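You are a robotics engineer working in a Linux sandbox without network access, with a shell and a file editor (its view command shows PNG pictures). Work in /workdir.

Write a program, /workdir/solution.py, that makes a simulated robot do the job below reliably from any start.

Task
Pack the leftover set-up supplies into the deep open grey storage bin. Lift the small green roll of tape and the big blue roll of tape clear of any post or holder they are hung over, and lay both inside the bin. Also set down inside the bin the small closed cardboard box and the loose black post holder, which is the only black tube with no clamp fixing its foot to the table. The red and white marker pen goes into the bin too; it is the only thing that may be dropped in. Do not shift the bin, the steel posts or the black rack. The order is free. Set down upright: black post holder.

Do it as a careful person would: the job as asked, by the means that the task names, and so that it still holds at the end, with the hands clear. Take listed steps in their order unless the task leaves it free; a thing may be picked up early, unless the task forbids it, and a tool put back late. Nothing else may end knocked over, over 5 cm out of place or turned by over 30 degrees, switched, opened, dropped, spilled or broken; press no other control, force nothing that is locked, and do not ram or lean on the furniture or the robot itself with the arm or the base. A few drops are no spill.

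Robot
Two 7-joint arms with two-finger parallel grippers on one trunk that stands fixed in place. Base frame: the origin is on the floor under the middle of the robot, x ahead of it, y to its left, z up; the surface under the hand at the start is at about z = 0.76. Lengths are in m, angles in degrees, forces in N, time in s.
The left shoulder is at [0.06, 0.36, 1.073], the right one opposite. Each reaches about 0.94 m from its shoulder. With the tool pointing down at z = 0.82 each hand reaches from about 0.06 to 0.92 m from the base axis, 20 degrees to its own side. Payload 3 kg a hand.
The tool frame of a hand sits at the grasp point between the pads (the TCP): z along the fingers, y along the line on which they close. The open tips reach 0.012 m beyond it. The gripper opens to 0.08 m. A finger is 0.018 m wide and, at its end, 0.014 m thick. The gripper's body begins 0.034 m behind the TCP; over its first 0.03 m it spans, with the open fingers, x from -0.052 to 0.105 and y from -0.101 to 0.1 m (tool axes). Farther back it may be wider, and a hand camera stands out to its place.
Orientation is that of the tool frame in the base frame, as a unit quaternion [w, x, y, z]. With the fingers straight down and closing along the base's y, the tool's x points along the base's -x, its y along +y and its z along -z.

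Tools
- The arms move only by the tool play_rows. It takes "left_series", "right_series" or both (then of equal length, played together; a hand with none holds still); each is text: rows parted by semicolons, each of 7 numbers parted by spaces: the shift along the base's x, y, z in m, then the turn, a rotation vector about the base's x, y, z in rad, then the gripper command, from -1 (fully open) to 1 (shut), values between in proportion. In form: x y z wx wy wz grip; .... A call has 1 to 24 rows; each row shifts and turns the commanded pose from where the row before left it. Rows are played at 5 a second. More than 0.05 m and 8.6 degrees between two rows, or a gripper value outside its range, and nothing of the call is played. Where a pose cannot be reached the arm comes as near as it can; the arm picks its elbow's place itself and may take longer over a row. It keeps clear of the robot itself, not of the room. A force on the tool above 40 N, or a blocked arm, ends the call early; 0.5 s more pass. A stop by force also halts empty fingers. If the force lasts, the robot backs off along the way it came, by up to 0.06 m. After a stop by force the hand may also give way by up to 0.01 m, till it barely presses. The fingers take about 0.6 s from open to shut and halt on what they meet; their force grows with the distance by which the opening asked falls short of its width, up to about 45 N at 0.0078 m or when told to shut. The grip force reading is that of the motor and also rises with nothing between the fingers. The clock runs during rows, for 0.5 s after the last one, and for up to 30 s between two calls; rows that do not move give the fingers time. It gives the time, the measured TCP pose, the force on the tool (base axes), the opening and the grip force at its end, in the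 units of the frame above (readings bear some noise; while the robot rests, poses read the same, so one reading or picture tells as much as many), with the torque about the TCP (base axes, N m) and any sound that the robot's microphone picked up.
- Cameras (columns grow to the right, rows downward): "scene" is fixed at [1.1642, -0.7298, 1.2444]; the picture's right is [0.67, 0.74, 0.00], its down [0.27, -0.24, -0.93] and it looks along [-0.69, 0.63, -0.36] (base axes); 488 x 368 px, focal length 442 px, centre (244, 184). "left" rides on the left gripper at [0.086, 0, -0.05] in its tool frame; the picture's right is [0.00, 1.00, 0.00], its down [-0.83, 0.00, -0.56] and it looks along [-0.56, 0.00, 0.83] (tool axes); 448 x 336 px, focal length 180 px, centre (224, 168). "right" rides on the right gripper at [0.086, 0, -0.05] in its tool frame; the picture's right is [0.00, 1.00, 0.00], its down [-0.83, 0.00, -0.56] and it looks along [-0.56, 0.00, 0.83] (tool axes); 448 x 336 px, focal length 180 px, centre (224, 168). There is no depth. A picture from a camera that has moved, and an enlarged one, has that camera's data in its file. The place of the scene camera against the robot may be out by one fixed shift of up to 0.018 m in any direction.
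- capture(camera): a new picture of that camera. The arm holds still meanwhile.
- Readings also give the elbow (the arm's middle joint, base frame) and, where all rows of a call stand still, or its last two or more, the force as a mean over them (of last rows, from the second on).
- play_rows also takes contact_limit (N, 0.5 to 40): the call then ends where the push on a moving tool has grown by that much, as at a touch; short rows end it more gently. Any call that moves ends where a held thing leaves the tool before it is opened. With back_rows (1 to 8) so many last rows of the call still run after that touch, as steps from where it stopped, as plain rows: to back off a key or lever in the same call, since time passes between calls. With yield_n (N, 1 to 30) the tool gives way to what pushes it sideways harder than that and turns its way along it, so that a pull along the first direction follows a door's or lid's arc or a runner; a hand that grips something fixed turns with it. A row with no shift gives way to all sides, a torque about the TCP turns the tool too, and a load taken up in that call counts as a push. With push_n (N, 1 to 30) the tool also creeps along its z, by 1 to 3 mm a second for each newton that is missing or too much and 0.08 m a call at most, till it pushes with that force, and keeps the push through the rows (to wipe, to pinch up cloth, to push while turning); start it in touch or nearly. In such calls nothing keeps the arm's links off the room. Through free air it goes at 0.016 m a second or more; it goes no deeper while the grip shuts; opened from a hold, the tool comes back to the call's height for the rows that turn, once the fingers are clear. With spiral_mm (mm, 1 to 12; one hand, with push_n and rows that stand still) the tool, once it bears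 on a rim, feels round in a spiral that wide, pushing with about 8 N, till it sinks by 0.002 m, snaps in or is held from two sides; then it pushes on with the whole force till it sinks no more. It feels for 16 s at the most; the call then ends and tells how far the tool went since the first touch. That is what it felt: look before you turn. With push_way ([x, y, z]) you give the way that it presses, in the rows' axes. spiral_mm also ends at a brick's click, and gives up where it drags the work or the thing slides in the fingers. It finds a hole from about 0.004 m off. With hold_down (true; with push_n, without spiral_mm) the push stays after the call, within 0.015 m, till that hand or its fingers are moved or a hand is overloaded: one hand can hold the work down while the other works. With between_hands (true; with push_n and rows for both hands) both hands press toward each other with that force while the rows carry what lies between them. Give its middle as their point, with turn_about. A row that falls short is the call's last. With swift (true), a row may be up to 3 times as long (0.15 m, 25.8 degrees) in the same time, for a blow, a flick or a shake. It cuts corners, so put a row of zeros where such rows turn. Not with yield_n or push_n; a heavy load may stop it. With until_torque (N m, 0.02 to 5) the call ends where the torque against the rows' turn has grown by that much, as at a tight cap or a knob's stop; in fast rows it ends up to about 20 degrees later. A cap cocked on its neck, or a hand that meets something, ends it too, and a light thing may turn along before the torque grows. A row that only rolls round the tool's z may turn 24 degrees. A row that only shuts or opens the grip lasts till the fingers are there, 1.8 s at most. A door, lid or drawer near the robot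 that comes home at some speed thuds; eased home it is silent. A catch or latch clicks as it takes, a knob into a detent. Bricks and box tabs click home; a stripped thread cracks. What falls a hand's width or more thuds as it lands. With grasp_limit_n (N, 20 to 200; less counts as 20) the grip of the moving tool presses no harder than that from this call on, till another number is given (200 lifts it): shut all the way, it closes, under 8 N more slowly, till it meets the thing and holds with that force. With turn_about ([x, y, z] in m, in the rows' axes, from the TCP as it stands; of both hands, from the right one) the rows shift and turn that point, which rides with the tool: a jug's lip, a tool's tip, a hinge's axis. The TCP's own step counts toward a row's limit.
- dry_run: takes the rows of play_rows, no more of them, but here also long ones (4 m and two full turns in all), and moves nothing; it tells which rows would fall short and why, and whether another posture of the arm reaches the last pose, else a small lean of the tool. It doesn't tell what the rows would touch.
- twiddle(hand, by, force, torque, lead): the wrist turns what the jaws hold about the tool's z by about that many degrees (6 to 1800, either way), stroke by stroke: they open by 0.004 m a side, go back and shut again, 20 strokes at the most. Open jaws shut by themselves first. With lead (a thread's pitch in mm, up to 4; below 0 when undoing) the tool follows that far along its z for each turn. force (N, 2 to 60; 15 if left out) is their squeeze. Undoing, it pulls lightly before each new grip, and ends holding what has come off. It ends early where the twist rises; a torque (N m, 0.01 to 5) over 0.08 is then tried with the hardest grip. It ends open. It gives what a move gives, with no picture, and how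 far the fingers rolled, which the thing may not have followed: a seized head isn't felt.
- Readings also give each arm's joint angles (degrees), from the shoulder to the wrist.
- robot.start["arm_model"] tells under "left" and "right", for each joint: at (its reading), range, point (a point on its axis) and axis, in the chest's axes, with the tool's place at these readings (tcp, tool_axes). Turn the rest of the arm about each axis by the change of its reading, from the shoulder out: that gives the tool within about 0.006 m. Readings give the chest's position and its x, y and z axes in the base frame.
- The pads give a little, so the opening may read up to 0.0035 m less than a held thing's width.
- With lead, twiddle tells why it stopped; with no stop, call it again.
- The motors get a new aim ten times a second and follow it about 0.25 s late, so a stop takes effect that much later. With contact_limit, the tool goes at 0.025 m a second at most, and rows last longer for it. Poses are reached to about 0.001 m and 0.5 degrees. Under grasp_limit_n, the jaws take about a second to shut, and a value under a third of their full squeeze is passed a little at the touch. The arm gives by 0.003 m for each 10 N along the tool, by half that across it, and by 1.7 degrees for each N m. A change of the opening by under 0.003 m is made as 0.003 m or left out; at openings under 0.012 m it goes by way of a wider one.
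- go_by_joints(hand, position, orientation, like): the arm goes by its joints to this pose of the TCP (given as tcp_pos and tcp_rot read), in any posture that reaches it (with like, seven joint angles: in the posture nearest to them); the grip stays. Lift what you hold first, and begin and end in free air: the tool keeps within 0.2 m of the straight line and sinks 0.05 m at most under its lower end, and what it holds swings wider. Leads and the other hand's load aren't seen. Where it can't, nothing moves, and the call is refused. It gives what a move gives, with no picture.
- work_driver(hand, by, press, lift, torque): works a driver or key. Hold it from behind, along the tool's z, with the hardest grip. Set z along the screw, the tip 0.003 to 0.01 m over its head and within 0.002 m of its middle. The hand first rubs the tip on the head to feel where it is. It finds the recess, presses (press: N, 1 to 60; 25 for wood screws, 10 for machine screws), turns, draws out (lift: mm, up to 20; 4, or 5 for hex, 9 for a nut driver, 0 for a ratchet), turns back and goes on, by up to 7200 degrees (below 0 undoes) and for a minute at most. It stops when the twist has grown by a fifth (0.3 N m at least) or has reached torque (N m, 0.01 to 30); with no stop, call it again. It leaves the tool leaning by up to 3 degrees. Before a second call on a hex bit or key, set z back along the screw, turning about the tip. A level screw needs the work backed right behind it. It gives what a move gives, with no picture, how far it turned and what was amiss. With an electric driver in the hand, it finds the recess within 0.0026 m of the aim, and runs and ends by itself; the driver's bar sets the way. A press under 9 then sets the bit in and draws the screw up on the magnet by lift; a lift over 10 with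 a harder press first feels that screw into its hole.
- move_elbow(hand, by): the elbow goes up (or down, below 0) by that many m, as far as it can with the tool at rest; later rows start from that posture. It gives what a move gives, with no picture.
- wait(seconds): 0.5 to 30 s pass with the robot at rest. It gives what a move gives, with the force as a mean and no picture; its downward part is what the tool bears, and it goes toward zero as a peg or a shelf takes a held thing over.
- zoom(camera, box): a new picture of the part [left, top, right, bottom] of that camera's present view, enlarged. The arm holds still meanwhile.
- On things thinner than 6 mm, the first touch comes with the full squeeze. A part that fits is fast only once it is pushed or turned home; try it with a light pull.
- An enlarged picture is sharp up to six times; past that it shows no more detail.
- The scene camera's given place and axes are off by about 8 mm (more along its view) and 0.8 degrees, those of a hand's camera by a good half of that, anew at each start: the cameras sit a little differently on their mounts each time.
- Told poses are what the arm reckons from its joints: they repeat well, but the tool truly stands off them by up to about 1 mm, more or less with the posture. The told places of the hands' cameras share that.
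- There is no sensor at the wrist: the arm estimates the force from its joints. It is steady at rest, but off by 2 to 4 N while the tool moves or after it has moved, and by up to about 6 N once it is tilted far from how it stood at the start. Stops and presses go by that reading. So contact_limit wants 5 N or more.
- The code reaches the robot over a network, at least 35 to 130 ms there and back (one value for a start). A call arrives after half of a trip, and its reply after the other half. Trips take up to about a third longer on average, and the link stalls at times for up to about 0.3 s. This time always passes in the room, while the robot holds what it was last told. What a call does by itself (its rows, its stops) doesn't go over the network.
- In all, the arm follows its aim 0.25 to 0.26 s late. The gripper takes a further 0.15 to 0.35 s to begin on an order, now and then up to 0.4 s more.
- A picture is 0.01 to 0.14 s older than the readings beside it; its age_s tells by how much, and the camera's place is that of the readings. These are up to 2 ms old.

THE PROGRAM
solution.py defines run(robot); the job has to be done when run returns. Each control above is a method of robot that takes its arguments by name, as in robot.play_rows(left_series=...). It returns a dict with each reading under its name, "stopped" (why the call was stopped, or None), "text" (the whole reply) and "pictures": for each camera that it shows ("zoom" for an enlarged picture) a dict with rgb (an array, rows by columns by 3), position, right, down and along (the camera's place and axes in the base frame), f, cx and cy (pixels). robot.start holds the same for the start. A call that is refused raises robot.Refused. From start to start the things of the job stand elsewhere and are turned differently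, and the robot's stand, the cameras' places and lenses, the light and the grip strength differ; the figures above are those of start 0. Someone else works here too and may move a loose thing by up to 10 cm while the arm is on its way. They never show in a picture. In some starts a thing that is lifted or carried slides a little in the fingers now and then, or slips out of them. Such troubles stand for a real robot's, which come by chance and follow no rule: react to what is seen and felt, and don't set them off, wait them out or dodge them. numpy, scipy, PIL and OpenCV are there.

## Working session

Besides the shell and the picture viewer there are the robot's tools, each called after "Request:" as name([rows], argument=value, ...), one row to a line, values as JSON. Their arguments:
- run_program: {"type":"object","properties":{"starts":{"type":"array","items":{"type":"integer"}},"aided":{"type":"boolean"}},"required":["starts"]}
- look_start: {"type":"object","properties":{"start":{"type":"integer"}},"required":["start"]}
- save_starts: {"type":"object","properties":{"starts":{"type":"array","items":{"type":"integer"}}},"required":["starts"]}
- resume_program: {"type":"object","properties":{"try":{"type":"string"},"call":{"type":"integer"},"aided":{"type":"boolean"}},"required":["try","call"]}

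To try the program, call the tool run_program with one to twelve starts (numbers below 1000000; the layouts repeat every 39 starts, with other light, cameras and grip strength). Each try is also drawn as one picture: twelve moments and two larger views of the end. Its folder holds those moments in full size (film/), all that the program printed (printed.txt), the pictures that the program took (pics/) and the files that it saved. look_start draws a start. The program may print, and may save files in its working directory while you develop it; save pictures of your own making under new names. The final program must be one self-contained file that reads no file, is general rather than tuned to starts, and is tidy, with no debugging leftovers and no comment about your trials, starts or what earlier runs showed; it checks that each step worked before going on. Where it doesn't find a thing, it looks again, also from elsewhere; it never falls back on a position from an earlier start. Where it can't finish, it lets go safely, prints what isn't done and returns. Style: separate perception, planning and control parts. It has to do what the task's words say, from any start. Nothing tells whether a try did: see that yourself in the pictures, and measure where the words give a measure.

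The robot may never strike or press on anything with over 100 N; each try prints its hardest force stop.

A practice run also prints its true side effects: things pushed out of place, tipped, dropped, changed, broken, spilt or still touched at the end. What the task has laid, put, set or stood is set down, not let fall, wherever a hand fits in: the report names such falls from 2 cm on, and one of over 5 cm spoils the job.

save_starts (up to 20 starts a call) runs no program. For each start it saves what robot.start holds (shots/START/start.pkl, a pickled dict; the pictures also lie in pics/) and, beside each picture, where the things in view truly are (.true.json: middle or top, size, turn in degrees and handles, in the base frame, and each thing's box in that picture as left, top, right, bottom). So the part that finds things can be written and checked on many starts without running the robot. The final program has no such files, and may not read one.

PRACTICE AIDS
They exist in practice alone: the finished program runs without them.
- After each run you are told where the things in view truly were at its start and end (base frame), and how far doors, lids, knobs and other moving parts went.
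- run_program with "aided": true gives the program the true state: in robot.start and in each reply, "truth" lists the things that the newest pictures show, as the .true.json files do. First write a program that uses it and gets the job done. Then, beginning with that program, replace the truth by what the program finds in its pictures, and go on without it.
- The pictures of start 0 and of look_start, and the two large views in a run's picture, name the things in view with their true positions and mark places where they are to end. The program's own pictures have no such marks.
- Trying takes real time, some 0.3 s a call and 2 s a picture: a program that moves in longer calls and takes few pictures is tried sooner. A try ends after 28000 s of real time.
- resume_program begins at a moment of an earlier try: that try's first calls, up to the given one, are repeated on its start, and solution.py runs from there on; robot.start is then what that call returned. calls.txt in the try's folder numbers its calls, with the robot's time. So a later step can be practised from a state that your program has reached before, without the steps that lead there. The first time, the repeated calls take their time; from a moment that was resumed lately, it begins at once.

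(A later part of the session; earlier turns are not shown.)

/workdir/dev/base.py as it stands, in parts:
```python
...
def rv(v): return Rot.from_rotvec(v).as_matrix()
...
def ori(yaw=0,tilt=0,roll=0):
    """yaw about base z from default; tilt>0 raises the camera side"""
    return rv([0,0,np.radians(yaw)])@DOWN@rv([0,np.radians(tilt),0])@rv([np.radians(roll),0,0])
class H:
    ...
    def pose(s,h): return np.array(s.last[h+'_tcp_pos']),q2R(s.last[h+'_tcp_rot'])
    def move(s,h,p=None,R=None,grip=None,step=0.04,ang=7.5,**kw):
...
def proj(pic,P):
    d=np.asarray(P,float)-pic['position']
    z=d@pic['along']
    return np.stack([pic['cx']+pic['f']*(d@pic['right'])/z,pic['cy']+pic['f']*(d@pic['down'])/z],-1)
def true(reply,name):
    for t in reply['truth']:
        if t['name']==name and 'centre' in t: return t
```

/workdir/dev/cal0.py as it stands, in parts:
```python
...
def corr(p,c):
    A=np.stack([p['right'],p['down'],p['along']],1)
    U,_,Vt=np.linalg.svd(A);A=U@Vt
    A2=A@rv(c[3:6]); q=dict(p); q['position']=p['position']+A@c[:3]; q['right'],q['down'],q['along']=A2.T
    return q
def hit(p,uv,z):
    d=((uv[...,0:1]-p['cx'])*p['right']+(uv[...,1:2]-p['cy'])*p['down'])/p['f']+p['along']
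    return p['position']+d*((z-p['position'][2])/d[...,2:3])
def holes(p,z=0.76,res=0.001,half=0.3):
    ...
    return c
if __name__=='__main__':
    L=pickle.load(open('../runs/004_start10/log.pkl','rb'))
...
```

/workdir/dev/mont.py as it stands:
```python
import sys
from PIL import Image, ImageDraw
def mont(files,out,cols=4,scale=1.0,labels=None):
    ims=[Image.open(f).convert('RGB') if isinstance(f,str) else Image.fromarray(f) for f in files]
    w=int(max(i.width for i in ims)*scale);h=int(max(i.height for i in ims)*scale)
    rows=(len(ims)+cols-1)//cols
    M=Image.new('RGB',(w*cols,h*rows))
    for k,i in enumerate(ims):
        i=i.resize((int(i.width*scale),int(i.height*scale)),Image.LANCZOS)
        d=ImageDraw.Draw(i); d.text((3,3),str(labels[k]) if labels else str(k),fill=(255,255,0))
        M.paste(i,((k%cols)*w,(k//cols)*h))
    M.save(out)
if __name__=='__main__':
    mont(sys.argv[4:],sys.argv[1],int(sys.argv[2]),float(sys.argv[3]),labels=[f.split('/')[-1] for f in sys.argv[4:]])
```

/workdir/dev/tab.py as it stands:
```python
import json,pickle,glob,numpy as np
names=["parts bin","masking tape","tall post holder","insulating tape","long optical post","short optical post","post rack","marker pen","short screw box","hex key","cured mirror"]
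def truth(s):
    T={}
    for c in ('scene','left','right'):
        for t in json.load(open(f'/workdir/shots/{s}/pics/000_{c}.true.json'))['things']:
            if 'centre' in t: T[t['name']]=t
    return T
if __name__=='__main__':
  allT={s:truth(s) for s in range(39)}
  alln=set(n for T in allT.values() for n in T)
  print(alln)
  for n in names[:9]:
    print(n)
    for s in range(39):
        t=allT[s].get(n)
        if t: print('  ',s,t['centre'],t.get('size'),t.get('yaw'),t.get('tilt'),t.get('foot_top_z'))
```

```bash
cd /workdir/dev; cat > cal1.py <<'E'
from cal0 import *
L=pickle.load(open('../runs/004_start10/log.pkl','rb'))
st=pickle.load(open('../shots/10/start.pkl','rb'))
cl,cr=pickle.load(open('cal10.pkl','rb'))
for V,c0 in (([st['pictures']['right']]+[L[i] for i in (4,6,8,10)],cr),([st['pictures']['left']]+[L[i] for i in (12,14,16,18,20,22,24)],cl)):
    U=[holes(p) for p in V]
    P=[hit(corr(p,c0),u,0.76)[:,:2] for p,u in zip(V,U)]; M=[]
    for a in range(len(V)):
        for b in range(a):
            d,k=cKDTree(P[b]).query(P[a]); ok=d<0.002; M.append((a,b,np.nonzero(ok)[0],k[ok]))
    def pts(c):
        out=[]
        for p,u in zip(V,U):
            m=(u-[224,168])/180.5; m=m*(1+c[7]+c[8]*(m**2).sum(1,keepdims=True))
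            out.append(hit(corr(p,c),m*180.5+[224,168],0.76+c[6])[:,:2])
        return out
    for free in ((),(6,),(7,),(8,),(7,8),(6,7,8)):
        w=np.array([1 if i in free else 1e-7 for i in (6,7,8)])
        def res(c):
            P=pts(c); return np.concatenate([(P[a][i]-P[b][k]).ravel()/0.0007 for a,b,i,k in M]+[c[6:]/w])
        r=least_squares(res,np.r_[c0[:6],0,0,0],loss='soft_l1',x_scale=0.001); c=r.x
        Q=pts(c)[1]; d,k=cKDTree(Q).query(Q,2); dd=Q[k[:,1]]-Q
        ph=lambda a,ax:abs(np.exp(2j*np.pi*Q[:,ax]/a).mean())
        A=np.linspace(0.024,0.026,401)
        print(free,np.round(c[:3]*1000,2),np.round(np.degrees(c[3:6]),2),np.round(c[6:]*1000,2),'cost %.0f'%r.cost,'pitch',[round(A[np.argmax([ph(a,ax) for a in A])],5) for ax in (0,1)])
E
python3 cal1.py
```

```text
() [  1.17  -1.17 -10.28] [ 0.01 -0.3   0.49] [-0. -0.  0.] cost 89 pitch [np.float64(0.02501), np.float64(0.02502)]
(6,) [ 1.15 -1.52 -9.54] [ 0.04 -0.3   0.51] [-0.92  0.    0.  ] cost 65 pitch [np.float64(0.02502), np.float64(0.02502)]
(7,) [  1.25  -1.22 -10.63] [ 0.   -0.31  0.49] [-0.   -1.18  0.  ] cost 88 pitch [np.float64(0.025), np.float64(0.02502)]
(8,) [  1.11  -1.26 -10.01] [-0.   -0.29  0.48] [-0.   -0.    1.63] cost 86 pitch [np.float64(0.02501), np.float64(0.02502)]
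(7, 8) [  1.16  -1.28 -10.19] [-0.01 -0.3   0.49] [-0.   -0.56  1.54] cost 86 pitch [np.float64(0.025), np.float64(0.02502)]
(6, 7, 8) [ 1.04 -1.55 -9.06] [ 0.04 -0.28  0.5 ] [-0.92  0.97  1.14] cost 64 pitch [np.float64(0.02502), np.float64(0.02503)]
() [ -0.96  -2.48 -10.4 ] [ 0.2  -0.01 -0.4 ] [ 0. -0.  0.] cost 667 pitch [np.float64(0.02494), np.float64(0.02498)]
(6,) [ -0.92  -2.09 -10.74] [ 0.21 -0.01 -0.39] [ 0.5 -0.   0. ] cost 634 pitch [np.float64(0.02493), np.float64(0.02498)]
(7,) [ -0.96  -2.48 -10.46] [ 0.2  -0.01 -0.4 ] [ 0.   -0.23  0.  ] cost 667 pitch [np.float64(0.02494), np.float64(0.02498)]
(8,) [ -0.96  -2.48 -10.37] [ 0.2  -0.01 -0.4 ] [ 0.   -0.    0.21] cost 667 pitch [np.float64(0.02494), np.float64(0.02498)]
(7, 8) [ -0.96  -2.48 -10.42] [ 0.2  -0.01 -0.4 ] [ 0.   -0.19  0.18] cost 666 pitch [np.float64(0.02494), np.float64(0.02498)]
(6, 7, 8) [ -0.93  -2.09 -10.68] [ 0.21 -0.01 -0.39] [0.5  0.01 0.38] cost 633 pitch [np.float64(0.02493), np.float64(0.02498)]
```

```bash
cd /workdir/dev; cat > g2.py <<'E'
from cal0 import *
from mont import mont
L=pickle.load(open('../runs/004_start10/log.pkl','rb'))
cl,cr=pickle.load(open('cal10.pkl','rb'))
def rect(p,O,a,b,ra,rb,s=3500.,gam=0.7):
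    W,Hh=int((ra[1]-ra[0])*s),int((rb[1]-rb[0])*s)
    A,B=np.meshgrid(np.arange(W)/s+ra[0],rb[1]-np.arange(Hh)/s)
    uv=proj(p,O+A[...,None]*a+B[...,None]*b).astype(np.float32)
    im=cv2.remap(p['rgb'],uv[...,0]-.5,uv[...,1]-.5,cv2.INTER_CUBIC); im=(255*(im/255.)**gam).astype(np.uint8); ov=im.copy()
    for k in range(int(np.ceil(ra[0]*100)),int(ra[1]*100)+1):
        x=int((k*0.01-ra[0])*s); cv2.line(ov,(x,0),(x,Hh),(255,255,0),1); cv2.putText(ov,str(k),(x+2,28),0,0.45,(255,255,0),1)
    for k in range(int(np.ceil(rb[0]*100)),int(rb[1]*100)+1):
        y=int((rb[1]-k*0.01)*s); cv2.line(ov,(0,y),(W,y),(255,255,0),1); cv2.putText(ov,str(k),(2,y-2),0,0.45,(255,255,0),1)
    return cv2.addWeighted(im,0.65,ov,0.35,0)
if __name__=='__main__':
    yaw=np.radians(17); u=np.array([np.cos(yaw),np.sin(yaw),0]); v=np.array([-np.sin(yaw),np.cos(yaw),0]); z=np.array([0,0,1.]); O=np.array([0.578,-0.107,0.76])
    o=[rect(corr(L[i],cr),O+0.125*z,u,v,(-0.085,0.085),(-0.128,0.128),3300) for i in (5,7,9)]
    mont(o,'v/a.png',3,1)
    o=[rect(corr(L[7],cr),O-0.1175*v,u,z,(-0.085,0.085),(-0.01,0.135),3300),rect(corr(L[5],cr),O+0.1145*v,u,z,(-0.085,0.085),(-0.01,0.135),3300),rect(corr(L[9],cr),O-0.1145*v,u,z,(-0.085,0.085),(-0.01,0.135),3300)]
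    mont(o,'v/b.png',3,1)
E
python3 g2.py
```

```text
(no output)
```

View /workdir/dev/v/a.png

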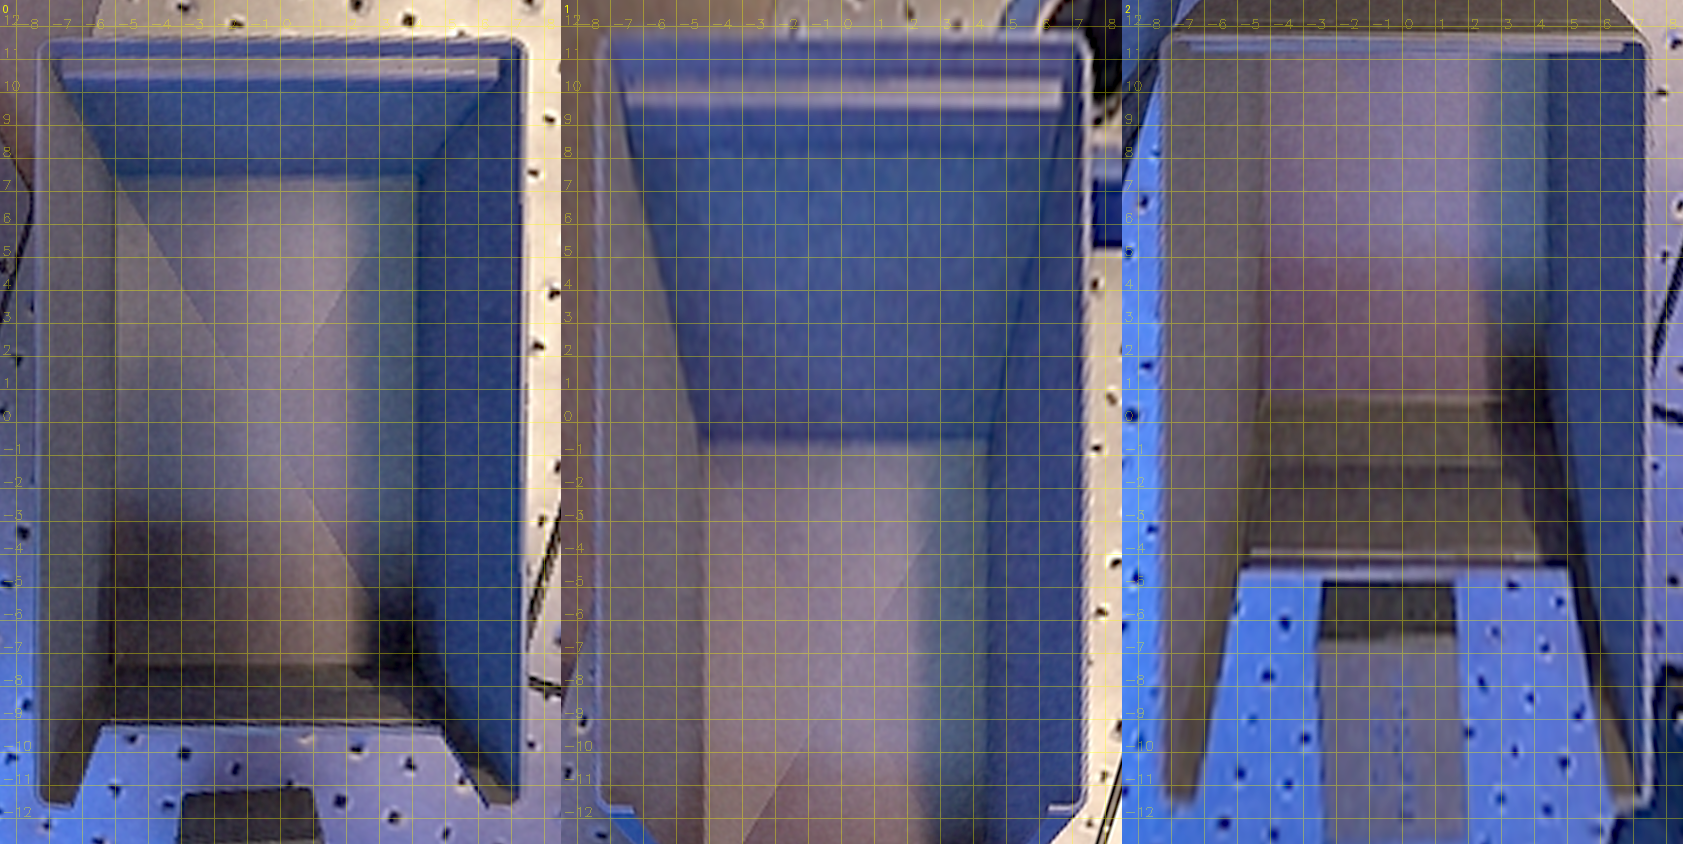

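View /workdir/dev/v/b.png

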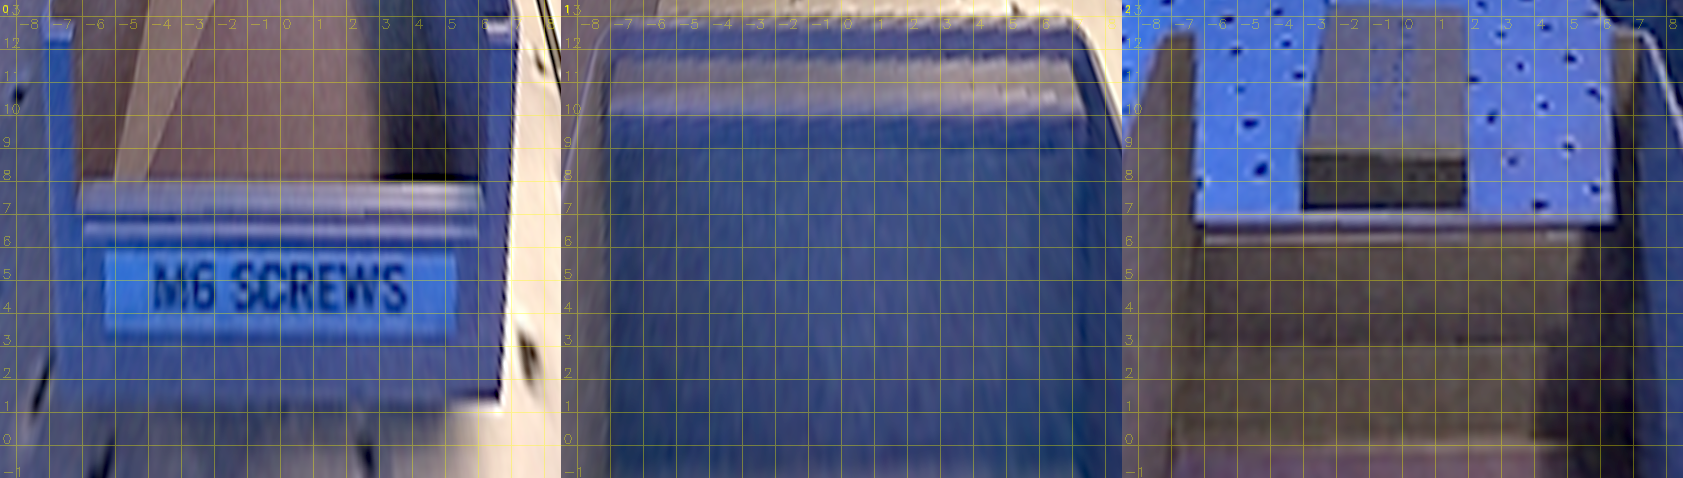

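```bash
cd /workdir/dev; cat > g3.py <<'E'
from cal0 import *
L=pickle.load(open('../runs/004_start10/log.pkl','rb'))
cl,cr=pickle.load(open('cal10.pkl','rb'))
yaw=np.radians(17); B=rv([0,0,yaw]); O=np.array([0.578,-0.107,0.76])
C={k:B.T@(corr(L[i],cr)['position']-O) for k,i in zip('abc',(5,7,9))}; print(C)
def tri(obs):
    A=[];b=[]
    for k,v in obs.items():
        s=(v-C[k][1])/(0.125-C[k][2]); A.append([1,-s]); b.append(v-s*0.125)
    return np.round(np.linalg.lstsq(np.array(A),np.array(b),rcond=None)[0],4)
def atz(k,val,ax,z): return round(C[k][ax]+(val-C[k][ax])*(z-C[k][2])/(0.125-C[k][2]),4)
print('lip root',tri({'a':.110,'b':.104}),'lip tip',tri({'a':.1035,'b':.0955}))
print('back floor',tri({'a':.074,'b':-.005}),'front floor',tri({'a':-.0735,'c':.0065}),'front top',tri({'a':-.0925,'c':-.046}))
print('floor u',atz('a',-.0505,0,.004),atz('a',.0415,0,.004),atz('b',.0437,0,.004),atz('b',-.0437,0,.004))
E
python3 g3.py
cat > e3.py <<'E'
def run(robot):
    h=H(robot); r='right'
    import builtins
    def B():
        t=true(h.last,'parts bin'); return np.array(t['centre'][:2]+[0.76]),t['yaw']
    def go(u,v,z,yaw=0,tilt=0,roll=0,**kw):
        O,y=B0; p=O+rv([0,0,np.radians(y)])@np.array([u,v,z])
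        old=builtins.print; builtins.print=lambda *a,**k:None
        try: h.move(r,p,ori(y+yaw,tilt,roll),grip=1,**kw)
        finally: builtins.print=old
    def rep(n):
        O,y=B0; Rb=rv([0,0,np.radians(y)]); O2,y2=B()
        print(n,'tcp',np.round(Rb.T@(h.pose(r)[0]-O),4),'bin moved',np.round(Rb.T@(O2-O),4),y2-y,'F',h.last[r+'_force'],str(h.last['stopped'])[:40])
    B0=B()
    go(0,0,0.25); go(0,0,0.25)
    def down(n,u,v,z0,z1,**k):
        go(u,v,0.22,**k); go(u,v,z0,**k); go(u,v,z1,step=0.004,contact_limit=6,**k); rep(n); go(u,v,0.22,**k)
    down('tip on side rim',0.0735,0,0.145,0.12)
    down('tip on front wall',0,-0.113,0.095,0.06)
    down('camera on rim',0.0225,-0.02,0.09,0.05)
    down('stick on rim',-0.035,-0.02,0.075,0.03)
    down('body on back rim',-0.035,0.05,0.105,0.07)
    down('block on rim',0.032,-0.02,0.095,0.07,tilt=0)
    for v in (0.008,0.011,0.014,0.017):
        down('body past lip v=%g'%v,-0.03,v,0.10,0.065)
E
cat base.py e3.py > ../solution.py
```

```text
{'a': array([-0.01594933,  0.00155329,  0.3708758 ]), 'b': array([ 0.00098195, -0.20867099,  0.33056009]), 'c': array([0.00046538, 0.2082538 , 0.33102648])}
lip root [0.1125 0.1194] lip tip [0.1066 0.1175]
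back floor [0.1074 0.0115] front floor [-0.1097  0.0063] front top [-0.1134  0.0704]
floor u -0.0675 0.0698 0.0688 -0.07
```

Request:
run_program(starts=[10], aided=true)

```text
start 10: the program ran to its end; ended at 61 s after 42 calls; force stops 0; side effects: none; picture: runs/005_start10/film.png
truly, at the start (base frame, m): masking tape middle [0.62, 0.183, 0.772], turned -90.0 degrees; parts bin top [0.578, -0.107, 0.764], turned 17.0 degrees; short screw box middle [0.634, -0.309, 0.785], turned -70.0 degrees; insulating tape middle [0.76, 0.385, 0.784], turned -90.0 degrees; tall post holder middle [0.615, 0.2, 0.795], turned -90.0 degrees; marker pen middle [0.584, 0.492, 0.769], turned 8.0 degrees; parts bin middle [0.578, -0.107, 0.822], turned 17.0 degrees; beam shutter middle [0.81, -0.292, 0.865], slid to 0.0 (shut 0.0, open 0.025); waveplate lever middle [0.814, -0.028, 0.854], turned to -0.0 degrees (shut 0.0, open 46.0); hex key middle [0.735, -0.14, 0.762], turned -90.0 degrees; filter wheel middle [0.834, -0.218, 0.845], turned to 0.0 degrees (shut 0.0, open 270.0); cured mirror middle [0.733, 0.0, 0.768], turned -98.0 degrees; upper mirror knob middle [0.767, 0.168, 0.862], turned to 0.0 degrees (shut 0.0, open 120.0)
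truly, at the end (base frame, m): masking tape middle [0.62, 0.183, 0.772], turned -90.0 degrees; parts bin top [0.578, -0.106, 0.764], turned 17.0 degrees; short screw box middle [0.634, -0.309, 0.785], turned -70.0 degrees; insulating tape middle [0.76, 0.385, 0.784], turned -90.0 degrees; tall post holder middle [0.615, 0.2, 0.795], turned -90.0 degrees; marker pen middle [0.584, 0.492, 0.769], turned 8.0 degrees; parts bin middle [0.578, -0.106, 0.823], turned 17.0 degrees; hex key middle [0.735, -0.14, 0.762], turned -90.0 degrees; cured mirror middle [0.733, 0.0, 0.768], turned -98.0 degrees; waveplate lever middle [0.814, -0.028, 0.854], turned to -0.0 degrees (shut 0.0, open 46.0); filter wheel middle [0.834, -0.218, 0.845], turned to 0.0 degrees (shut 0.0, open 270.0); beam shutter middle [0.81, -0.292, 0.865], slid to 0.0 (shut 0.0, open 0.025); upper mirror knob middle [0.767, 0.168, 0.862], turned to 0.0 degrees (shut 0.0, open 120.0); lower mirror knob middle [0.791, 0.192, 0.828], turned to 0.0 degrees (shut 0.0, open 120.0)
truly, parts that move: beam shutter slides from 0 (shut) to 25 (open) mm: 0 at the start, 0 to 0 on the way, 0 at the end; waveplate lever turns from 0 (shut) to 46 (open) degrees: -0 at the start, -0 to -0 on the way, -0 at the end; filter wheel turns from 0 (shut) to 270 (open) degrees: 0 at the start, 0 to 0 on the way, 0 at the end; upper mirror knob turns from 0 (shut) to 120 (open) degrees: 0 at the start, 0 to 0 on the way, 0 at the end; lower mirror knob turns from 0 (shut) to 120 (open) degrees: 0 at the start, 0 to 0 on the way, 0 at the end
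tip on side rim tcp [ 7.340e-02 -1.000e-04  1.375e-01] bin moved [0. 0. 0.] 0.0 F [1.0, 1.2, -0.9] stopped in row 5 (right hand): the force
tip on front wall tcp [ 0.0004 -0.113   0.0812] bin moved [ 0.001  -0.0003  0.    ] 0.0 F [2.1, 0.7, -0.5] stopped in row 5 (right hand): the force
camera on rim tcp [ 0.0225 -0.0201  0.0798] bin moved [ 0.001  -0.0003  0.    ] 0.0 F [0.3, -0.2, 0.6] stopped in row 5 (right hand): the force
stick on rim tcp [-0.0342 -0.0193  0.0404] bin moved [ 0.001  -0.0003  0.    ] 0.0 F [0.9, 0.3, 1.7] stopped in row 11 (right hand): the forc
body on back rim tcp [-0.0345  0.0501  0.0909] bin moved [ 0.001  -0.0003  0.    ] 0.0 F [-1.2, 0.0, -0.1] stopped in row 6 (right hand): the force
block on rim tcp [ 0.032  -0.0194  0.0798] bin moved [ 0.001  -0.0003  0.    ] 0.0 F [0.5, -0.1, 0.0] stopped in row 6 (right hand): the force
body past lip v=0.008 tcp [-0.029   0.0079  0.0658] bin moved [ 0.001  -0.0003  0.    ] 0.0 F [0.4, 0.6, 1.7] None
body past lip v=0.011 tcp [-0.0291  0.0107  0.0655] bin moved [ 0.001  -0.0003  0.    ] 0.0 F [1.7, -0.6, 2.1] None
body past lip v=0.014 tcp [-0.0295  0.0137  0.0649] bin moved [0.0003 0.001  0.    ] 0.0 F [0.3, -0.9, 0.7] None
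body past lip v=0.017 tcp [-0.0299  0.017   0.0842] bin moved [0.0003 0.001  0.    ] 0.0 F [0.2, 0.5, -0.1] stopped in row 6 (right hand): the force
```

```bash
cd /workdir
cat > dev/geo.py <<'E'
import numpy as np, cv2
from scipy.spatial.transform import Rotation
DOWN = np.diag([-1.0, 1.0, -1.0])
def turn(v): return Rotation.from_rotvec(v).as_matrix()
def aim(yaw, tilt=0.0, roll=0.0):
    a = np.stack(np.broadcast_arrays(yaw, roll, np.add(tilt, 180.0)), -1).astype(float)
    return Rotation.from_euler("ZXY", a, degrees=True).as_matrix()
def loft(rings, step=0.004):
    pts = []
    def line(a, b): 
        return np.linspace(a, b, int(np.linalg.norm(b - a) / step) + 2)
    rings = np.array(rings, float)
    for ring in rings:
        pts += [line(a, b) for a, b in zip(ring, np.roll(ring, 1, 0))]
    for lo, hi in zip(rings, rings[1:]):
        pts += [line(a, b) for a, b in zip(lo, hi)]
    return np.vstack(pts)
def slab(x0, x1, y0, y1, z): return [(x0, y0, z), (x1, y0, z), (x1, y1, z), (x0, y1, z)]
def body():
    parts = [loft([slab(-.021, .021, -.096, .096, -.034), slab(-.024, .024, -.102, .102, -.044), slab(-.032, .032, -.102, .102, -.10)]),
             loft([slab(-.052, -.028, -.017, .017, -.046), slab(-.052, -.028, -.017, .017, -.084)]),
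             loft([[(x, y, z) for x, z in ((.097, -.0495), (.1105, -.0685), (.091, -.082), (.078, -.063))] for y in (-.013, .013)], .002),
             loft([slab(0, 0, -.005, .005, 0)]) * 0 + [0, 0, -.034],
             loft([[(.03, y, -.0895), (.083, y, -.0683)] for y in (-.005, .005)], .002),
             loft([slab(-.04, .04, -.09, 0, -.10), slab(-.04, .04, -.09, 0, -.14)])]
    a = np.radians(np.arange(0, 360, 15))
    parts.append(loft([np.c_[.045 * np.cos(a), .045 * np.sin(a), np.full(len(a), z)] for z in (-.1, -.2)], .006))
    return np.vstack(parts)
def fingers(g):
    f = loft([slab(-.009, .009, g / 2, g / 2 + .014, .012), slab(-.0105, .0105, g / 2, g / 2 + .026, -.024), slab(-.0105, .0105, g / 2, g / 2 + .026, -.034)])
    return np.vstack([f, f * [1, -1, 1]])
def binh(u, v, m):
    u = np.abs(u)
    side = np.clip((u + m - .069) / .003, 0, 1) * .125
    back = (v + m > .109) * .125
    front = (v - m < -.109) * np.where(u + m > .062, .125, .069)
    return np.where((u - m < .075) & (np.abs(v) - m < .1175), np.maximum(np.maximum(side, back), np.maximum(front, .004)), 0)
if __name__=='__main__':
    print(np.round(aim(0),2), np.round(aim(30,20,10),3))
    B=body(); print(len(B))
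    P=np.vstack([B,fingers(0.03)])
    for m in (0.002,0.003,0.004):
      for u,v,roll in ((0,0,0),(.008,0,0),(.014,0,0),(.02,0,0),(.034,0,0),(.008,.014,10),(.014,.014,10),(.008,-.025,-10),(.016,-.025,-10)):
        res=[]
        for psi in (-10,-5,0,5,10):
            for th in range(0,40,2):
                Q=P@aim(180+psi,th,-roll).T
                res.append((round(float((binh(Q[:,0]+u,Q[:,1]+v,m)-Q[:,2]).max()),4),psi,th))
        res.sort(); print(m,u,v,roll,res[:2],[r for r in res if r[1]==0][:2])
E
python3 dev/geo.py
```

```text
[[-1.  0.  0.]
 [ 0.  1.  0.]
 [-0.  0. -1.]] [[-0.784 -0.492 -0.378]
 [-0.521  0.853 -0.03 ]
 [ 0.337  0.174 -0.925]]
1710
0.002 0 0 0 [(0.0526, 0, 12), (0.0533, -5, 12)] [(0.0526, 0, 12), (0.0538, 0, 0)]
0.002 0.008 0 0 [(0.045, 0, 18), (0.0456, -5, 18)] [(0.045, 0, 18), (0.0463, 0, 6)]
0.002 0.014 0 0 [(0.0399, 0, 12), (0.0405, 0, 22)] [(0.0399, 0, 12), (0.0405, 0, 22)]
0.002 0.02 0 0 [(0.0359, 0, 16), (0.0376, -5, 14)] [(0.0359, 0, 16), (0.0376, 0, 14)]
0.002 0.034 0 0 [(0.0293, 0, 24), (0.0293, 5, 24)] [(0.0293, 0, 24), (0.0306, 0, 22)]
0.002 0.008 0.014 10 [(0.0462, 10, 20), (0.0474, 10, 18)] [(0.0512, 0, 2), (0.0528, 0, 0)]
0.002 0.014 0.014 10 [(0.042, 10, 24), (0.0425, 5, 24)] [(0.0492, 0, 2), (0.0507, 0, 0)]
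0.002 0.008 -0.025 -10 [(0.0462, -10, 20), (0.0474, -10, 18)] [(0.0483, 0, 6), (0.0485, 0, 18)]
0.002 0.016 -0.025 -10 [(0.0412, -10, 24), (0.0414, -10, 12)] [(0.0418, 0, 12), (0.0435, 0, 10)]
0.003 0 0 0 [(0.0533, 0, 12), (0.0541, -5, 12)] [(0.0533, 0, 12), (0.0544, 0, 10)]
0.003 0.008 0 0 [(0.0456, 0, 18), (0.0462, 5, 18)] [(0.0456, 0, 18), (0.0468, 0, 6)]
0.003 0.014 0 0 [(0.041, 0, 22), (0.0417, 0, 10)] [(0.041, 0, 22), (0.0417, 0, 10)]
0.003 0.02 0 0 [(0.0376, 0, 14), (0.0378, 5, 14)] [(0.0376, 0, 14), (0.038, 0, 24)]
0.003 0.034 0 0 [(0.0293, 0, 24), (0.0293, 5, 24)] [(0.0293, 0, 24), (0.0306, 0, 22)]
0.003 0.008 0.014 10 [(0.0588, 10, 18), (0.0601, 10, 16)] [(0.064, 0, 0), (0.0648, 0, 2)]
0.003 0.014 0.014 10 [(0.042, 10, 24), (0.0425, 5, 24)] [(0.064, 0, 0), (0.0648, 0, 2)]
0.003 0.008 -0.025 -10 [(0.0479, -10, 18), (0.0483, -5, 6)] [(0.0488, 0, 6), (0.0491, 0, 18)]
0.003 0.016 -0.025 -10 [(0.0416, -10, 24), (0.0418, -10, 12)] [(0.0421, 0, 12), (0.0435, 0, 10)]
0.004 0 0 0 [(0.0536, 0, 12), (0.0552, 0, 10)] [(0.0536, 0, 12), (0.0552, 0, 10)]
0.004 0.008 0 0 [(0.0456, 0, 18), (0.0475, 0, 16)] [(0.0456, 0, 18), (0.0475, 0, 16)]
0.004 0.014 0 0 [(0.041, 0, 22), (0.0421, 0, 10)] [(0.041, 0, 22), (0.0421, 0, 10)]
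0.004 0.02 0 0 [(0.0378, 0, 14), (0.0378, 5, 14)] [(0.0378, 0, 14), (0.0384, 0, 24)]
0.004 0.034 0 0 [(0.0294, 0, 24), (0.0306, 0, 22)] [(0.0294, 0, 24), (0.0306, 0, 22)]
0.004 0.008 0.014 10 [(0.0616, 10, 18), (0.0621, 10, 16)] [(0.0667, 0, 0), (0.0675, 0, 2)]
0.004 0.014 0.014 10 [(0.0581, 10, 24), (0.0596, 10, 22)] [(0.0667, 0, 0), (0.0675, 0, 2)]
0.004 0.008 -0.025 -10 [(0.0479, -10, 18), (0.0485, -5, 18)] [(0.0491, 0, 18), (0.0507, 0, 4)]
0.004 0.016 -0.025 -10 [(0.042, -10, 24), (0.0421, -5, 12)] [(0.0421, 0, 12), (0.0438, 0, 10)]
```

```bash
cd /workdir/dev; cat > arm0.py <<'E'
import numpy as np, pickle
from scipy.spatial.transform import Rotation
def aim(yaw, tilt=0.0, roll=0.0):
    a = np.stack(np.broadcast_arrays(yaw, roll, np.add(tilt, 180.0)), -1).astype(float)
    return Rotation.from_euler("ZXY", a, degrees=True).as_matrix()
def wrap(a): return (a+180)%360-180
def angles(R):
    y,r,t=Rotation.from_matrix(R).as_euler("ZXY",degrees=True); return np.array([y,wrap(t-180),r])
class A:
    def __init__(s,robot,h):
        s.r=robot; s.h=h; s.last=robot.start; s.g=-1; s.yaw=0
    def pose(s):
        q=s.last[s.h+'_tcp_rot']; return np.array(s.last[s.h+'_tcp_pos']),Rotation.from_quat(q[1:]+q[:1]).as_matrix()
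    def play(s,rows,**kw):
        for i in range(0,len(rows),24):
            s.last=s.r.play_rows(**{s.h+'_series':';'.join(' '.join('%.6f'%x for x in r) for r in rows[i:i+24])},**kw)
            if s.last['stopped']: print('   STOP',s.last['stopped'][:150]); return False
        return True
    def go(s,p=None,a=None,step=0.03,tag=None,**kw):
        p0,R0=s.pose(); a0=angles(R0); a0[0]=s.yaw+wrap(a0[0]-s.yaw)
        p=p0 if p is None else np.array(p,float); a=a0 if a is None else np.array(a,float); s.yaw=a[0]
        n=int(max(1,np.ceil(np.linalg.norm(p-p0)/step),np.ceil(np.abs(a-a0).sum()/7)))
        t=np.linspace(0,1,n+1)[:,None]; P=p0+t*(p-p0); R=aim(*(a0+t*(a-a0)).T)
        W=Rotation.from_matrix(R[1:]@R[:-1].transpose(0,2,1)).as_rotvec()
        ok=s.play(np.c_[np.diff(P,axis=0),W,np.full(n,s.g)],**kw)
        p1,R1=s.pose()
        if tag: print(tag,'err',np.round((p1-p)*1000,1),np.round(wrap(angles(R1)-a),1),'q',np.round(s.last[s.h+'_joint angles']).astype(int),'F',s.last[s.h+'_force'],'gap',s.last[s.h+'_finger_gap'])
        return ok
    def grip(s,gap,**kw):
        s.g=1-gap/0.04; s.play([[0,0,0,0,0,0,s.g]]*(1 if gap else 3),**kw); print('   grip',s.last[s.h+'_finger_gap'],s.last[s.h+'_gripper_force'])
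    def true(s,n):
        for t in s.last['truth']:
            if t['name']==n and 'centre' in t: return t
E
cat > e4.py <<'E'
def run(robot):
    L=A(robot,'left'); R=A(robot,'right'); Z=0.76
    T={n:L.true(n) for n in ('parts bin','insulating tape','masking tape','tall post holder','short screw box','marker pen')}
    b=T['parts bin']; O=np.r_[b['centre'][:2],Z]; by=b['yaw']; B=Rotation.from_euler('z',by,degrees=True).as_matrix()
    W=lambda u,v,z:O+B@[u,v,z]
    up=lambda p,z=0.22:np.r_[p[:2],Z+z]
    def rep(a,n):
        t=a.true(n); bb=a.true('parts bin')
        print('   ',n,t and (np.round(B.T@(t['centre']-O),3),t['yaw']-by,t['tilt'],t['foot_top_z']),bb and (np.round(B.T@(bb['centre']-O),3)[:2],bb['yaw']-by))
    def pick(a,p,ang,gap,lift=(0,0,0),**kw):
        a.g=1-gap/0.04; a.go(up(p),ang); a.go(p+[0,0,0.07],ang); robot.capture(camera=a.h); a.go(p,ang,step=0.005,contact_limit=7,tag='pick'); a.go(p,ang,tag='again'); a.grip(0,**kw)
        a.go(p+lift+[0,0,0.012],ang,step=0.004); a.go(up(p+lift),ang,step=0.015,tag='lifted'); robot.capture(camera=a.h)
    def place(a,n,p,ang,gap):
        a.go(up(p),ang,tag='over'); a.go(up(p,0.16),ang); robot.capture(camera=a.h); a.go(p,ang,step=0.005,contact_limit=6,tag='down'); rep(a,n); robot.capture(camera='scene')
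        a.grip(gap); a.go(); rep(a,n); a.go(up(p),ang,step=0.02); robot.capture(camera=a.h); a.go(); rep(a,n)
    R.go([0.3,-0.55,1.1],(-30,0,0),tag='park')
    g=np.array(T['insulating tape']['centre']); n=np.array([0,np.sin(np.radians(21)),np.cos(np.radians(21))])
    pick(L,g+n*0.0085+[0,0.001,0],(90,38,0),0.08,lift=np.array([0,-0.002,0]))
    place(L,'insulating tape',W(0.015,0.014,0.044),(by-170,22,-10),0.072)
    h=np.array(T['tall post holder']['centre'])+[-0.0055+0.007,0,0.027]
    pick(L,h,(-90,12,0),0.055,lift=np.array([0.001,-0.002,0]))
    place(L,'tall post holder',W(0.048,-0.065,0.06),(by-180,12,0),0.048)
    gt=B.T@(L.true('insulating tape')['centre']-O)
    m=np.array(T['masking tape']['centre'])
    pick(L,m+[0,-0.047,0.0115],(-180,15,0),0.04)
    an=(by-190,15,10); d=aim(*an)[:,1]
    place(L,'masking tape',W(min(gt[0],0.01),gt[1]+0.002,0.044)+np.r_[d[:2],0]*0.046,an,0.027)
    k=T['marker pen']; p=np.array(k['centre'])+[0,0,0.005]
    pick(L,p,(k['yaw'],0,0),0.04)
    place(L,'marker pen',W(0,0.036,0.098),(by-90,0,0),0.04)
    L.go([0.35,0.45,1.1],(0,0,0))
    x=T['short screw box']; p=np.array(x['centre'])+[0,0,0.02]
    print(x['yaw'])
    pick(R,p,(x['yaw']+180,15,0),0.08,grasp_limit_n=25)
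    place(R,'short screw box',W(-0.021,-0.062,0.05),(by,15,-12),0.068)
E
cat arm0.py e4.py > ../solution.py
```

```text
(no output)
```

Request:
run_program(starts=[10], aided=true)

```text
start 10: the program ran to its end; ended at 174 s after 99 calls; force stops 1, the hardest at 50 N; side effects: none; picture: runs/006_start10/film.png
truly, at the start (base frame, m): masking tape middle [0.62, 0.183, 0.772], turned -90.0 degrees; parts bin top [0.578, -0.107, 0.764], turned 17.0 degrees; short screw box middle [0.634, -0.309, 0.785], turned -70.0 degrees; insulating tape middle [0.76, 0.385, 0.784], turned -90.0 degrees; tall post holder middle [0.615, 0.2, 0.795], turned -90.0 degrees; marker pen middle [0.584, 0.492, 0.769], turned 8.0 degrees; parts bin middle [0.578, -0.107, 0.822], turned 17.0 degrees; beam shutter middle [0.81, -0.292, 0.865], slid to 0.0 (shut 0.0, open 0.025); waveplate lever middle [0.814, -0.028, 0.854], turned to -0.0 degrees (shut 0.0, open 46.0); hex key middle [0.735, -0.14, 0.762], turned -90.0 degrees; filter wheel middle [0.834, -0.218, 0.845], turned to 0.0 degrees (shut 0.0, open 270.0); cured mirror middle [0.733, 0.0, 0.768], turned -98.0 degrees; upper mirror knob middle [0.767, 0.168, 0.862], turned to 0.0 degrees (shut 0.0, open 120.0)
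truly, at the end (base frame, m): masking tape middle [0.584, -0.086, 0.776], turned -85.0 degrees; parts bin top [0.578, -0.107, 0.764], turned 17.0 degrees; short screw box middle [0.577, -0.177, 0.789], turned -163.0 degrees; insulating tape middle [0.59, -0.088, 0.773], turned 37.0 degrees; tall post holder middle [0.642, -0.154, 0.799], turned -163.0 degrees; marker pen middle [0.566, -0.068, 0.798], turned -74.0 degrees; parts bin middle [0.578, -0.107, 0.822], turned 17.0 degrees; hex key middle [0.735, -0.14, 0.762], turned -90.0 degrees; beam shutter middle [0.81, -0.292, 0.865], slid to 0.0 (shut 0.0, open 0.025); filter wheel middle [0.834, -0.218, 0.845], turned to 0.0 degrees (shut 0.0, open 270.0); waveplate lever middle [0.814, -0.028, 0.854], turned to -0.0 degrees (shut 0.0, open 46.0); cured mirror middle [0.733, 0.0, 0.768], turned -98.0 degrees; upper mirror knob middle [0.767, 0.168, 0.862], turned to 0.0 degrees (shut 0.0, open 120.0); beam block on its post middle [0.97, -0.21, 0.825], turned 0.0 degrees; red filter on its post middle [0.97, -0.285, 0.822], turned 0.0 degrees
truly, parts that move: beam shutter slides from 0 (shut) to 25 (open) mm: 0 at the start, 0 to 0 on the way, 0 at the end; waveplate lever turns from 0 (shut) to 46 (open) degrees: -0 at the start, -0 to -0 on the way, -0 at the end; filter wheel turns from 0 (shut) to 270 (open) degrees: 0 at the start, 0 to 0 on the way, 0 at the end; upper mirror knob turns from 0 (shut) to 120 (open) degrees: 0 at the start, 0 to 0 on the way, 0 at the end; lower mirror knob turns from 0 (shut) to 120 (open) degrees: 0 at the start, 0 to 0 on the way, 0 at the end
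.3, -1.3, -2.1] gap 0.0186
   STOP stopped in row 24 (left hand): the force on the tool changed by as much as was asked; the commanded pose now lies on the row's line, as far along as t
down err [ 0.5 -0.5  8.5] [-0.2 -0.1 -0.2] q [ 22  48  23  95 -46  28 -98] F [-1.5, -1.9, -0.6] gap 0.0186
    masking tape (array([0.011, 0.015, 0.034]), -101.0, 10, [0.772, 0.816]) (array([0., 0.]), 0.0)
   grip 0.0266 0.1
    masking tape (array([0.011, 0.013, 0.016]), -101.0, 0, [0.764, 0.789]) (array([0., 0.]), 0.0)
    masking tape (array([0.011, 0.013, 0.016]), -101.0, 0, [0.764, 0.789]) (array([0., 0.]), 0.0)
pick err [ 0.  -0.1 -0.4] [0.3 0.1 0.2] q [-13  30  -1 127   0  22  -6] F [-1.2, -1.6, 0.8] gap 0.0396
again err [ 0.1 -0.2 -0.3] [ 0.4  0.  -0.3] q [-14  30   0 128   1  22  -6] F [-0.9, -2.0, 0.0] gap 0.0396
   grip 0.0156 42.3
lifted err [-0.2 -0.1 -1.2] [0.3 0.  0. ] q [-13   5  -1 126   0  48  -6] F [0.1, -1.9, -2.9] gap 0.0156
over err [-0.6 -0.   1. ] [-0.2 -0.1 -0.1] q [ 18  28  26  97 -14  59 -24] F [-1.5, 0.4, -1.6] gap 0.0156
down err [ 0.1  0.6 -0.3] [-0.1  0.  -0.2] q [ 20  38  22  99 -19  46 -21] F [-1.7, -1.8, 0.9] gap 0.0156
    marker pen (array([-0.001,  0.037,  0.093]), -90.0, 1, [0.844, 0.862]) (array([0., 0.]), 0.0)
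   grip 0.0396 0.0
    marker pen (array([-0.   ,  0.037,  0.038]), -90.0, 0, [0.789, 0.807]) (array([0., 0.]), 0.0)
    marker pen (array([-0.   ,  0.037,  0.038]), -90.0, 0, [0.789, 0.807]) (array([0., 0.]), 0.0)
-70.0
pick err [-0.8 -0.5  0. ] [-0.3 -0.1 -0.2] q [ 17  30 -11 123 -21  26 -83] F [0.4, 0.8, 1.8] gap 0.08
again err [ 0.2  0.3 -0.1] [0.3 0.5 0.3] q [ 18  30 -11 122 -22  27 -83] F [0.4, 0.5, 1.2] gap 0.08
   grip 0.059 23.6
lifted err [ 0.8 -0.1 -0.6] [-0.  -0.1  0.1] q [ 16  10  -8 121 -18  47 -90] F [0.7, 1.0, -2.6] gap 0.059
over err [-0.4 -1.3 -0.5] [ 0.5 -0.  -0.2] q [ 30  15  -7 111  -9  71  11] F [2.0, -1.0, -1.6] gap 0.059
   STOP stopped in row 22 (right hand): the force on the tool changed by as much as was asked; the commanded pose now lies on the row's line, as far along as 
down err [-0.6  0.   4. ] [-0.2  0.   0.3] q [ 31  31  -8 114  -7  52  12] F [1.1, 0.6, -0.7] gap 0.059
    short screw box (array([-0.021, -0.066,  0.035]), -181.0, 12, [0.764, 0.826]) (array([0., 0.]), 0.0)
   grip 0.0681 0.1
    short screw box (array([-0.021, -0.067,  0.029]), -180.0, 0, [0.764, 0.814]) (array([0., 0.]), 0.0)
    short screw box (array([-0.021, -0.067,  0.029]), -180.0, 0, [0.764, 0.814]) (array([0., 0.]), 0.0)
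```

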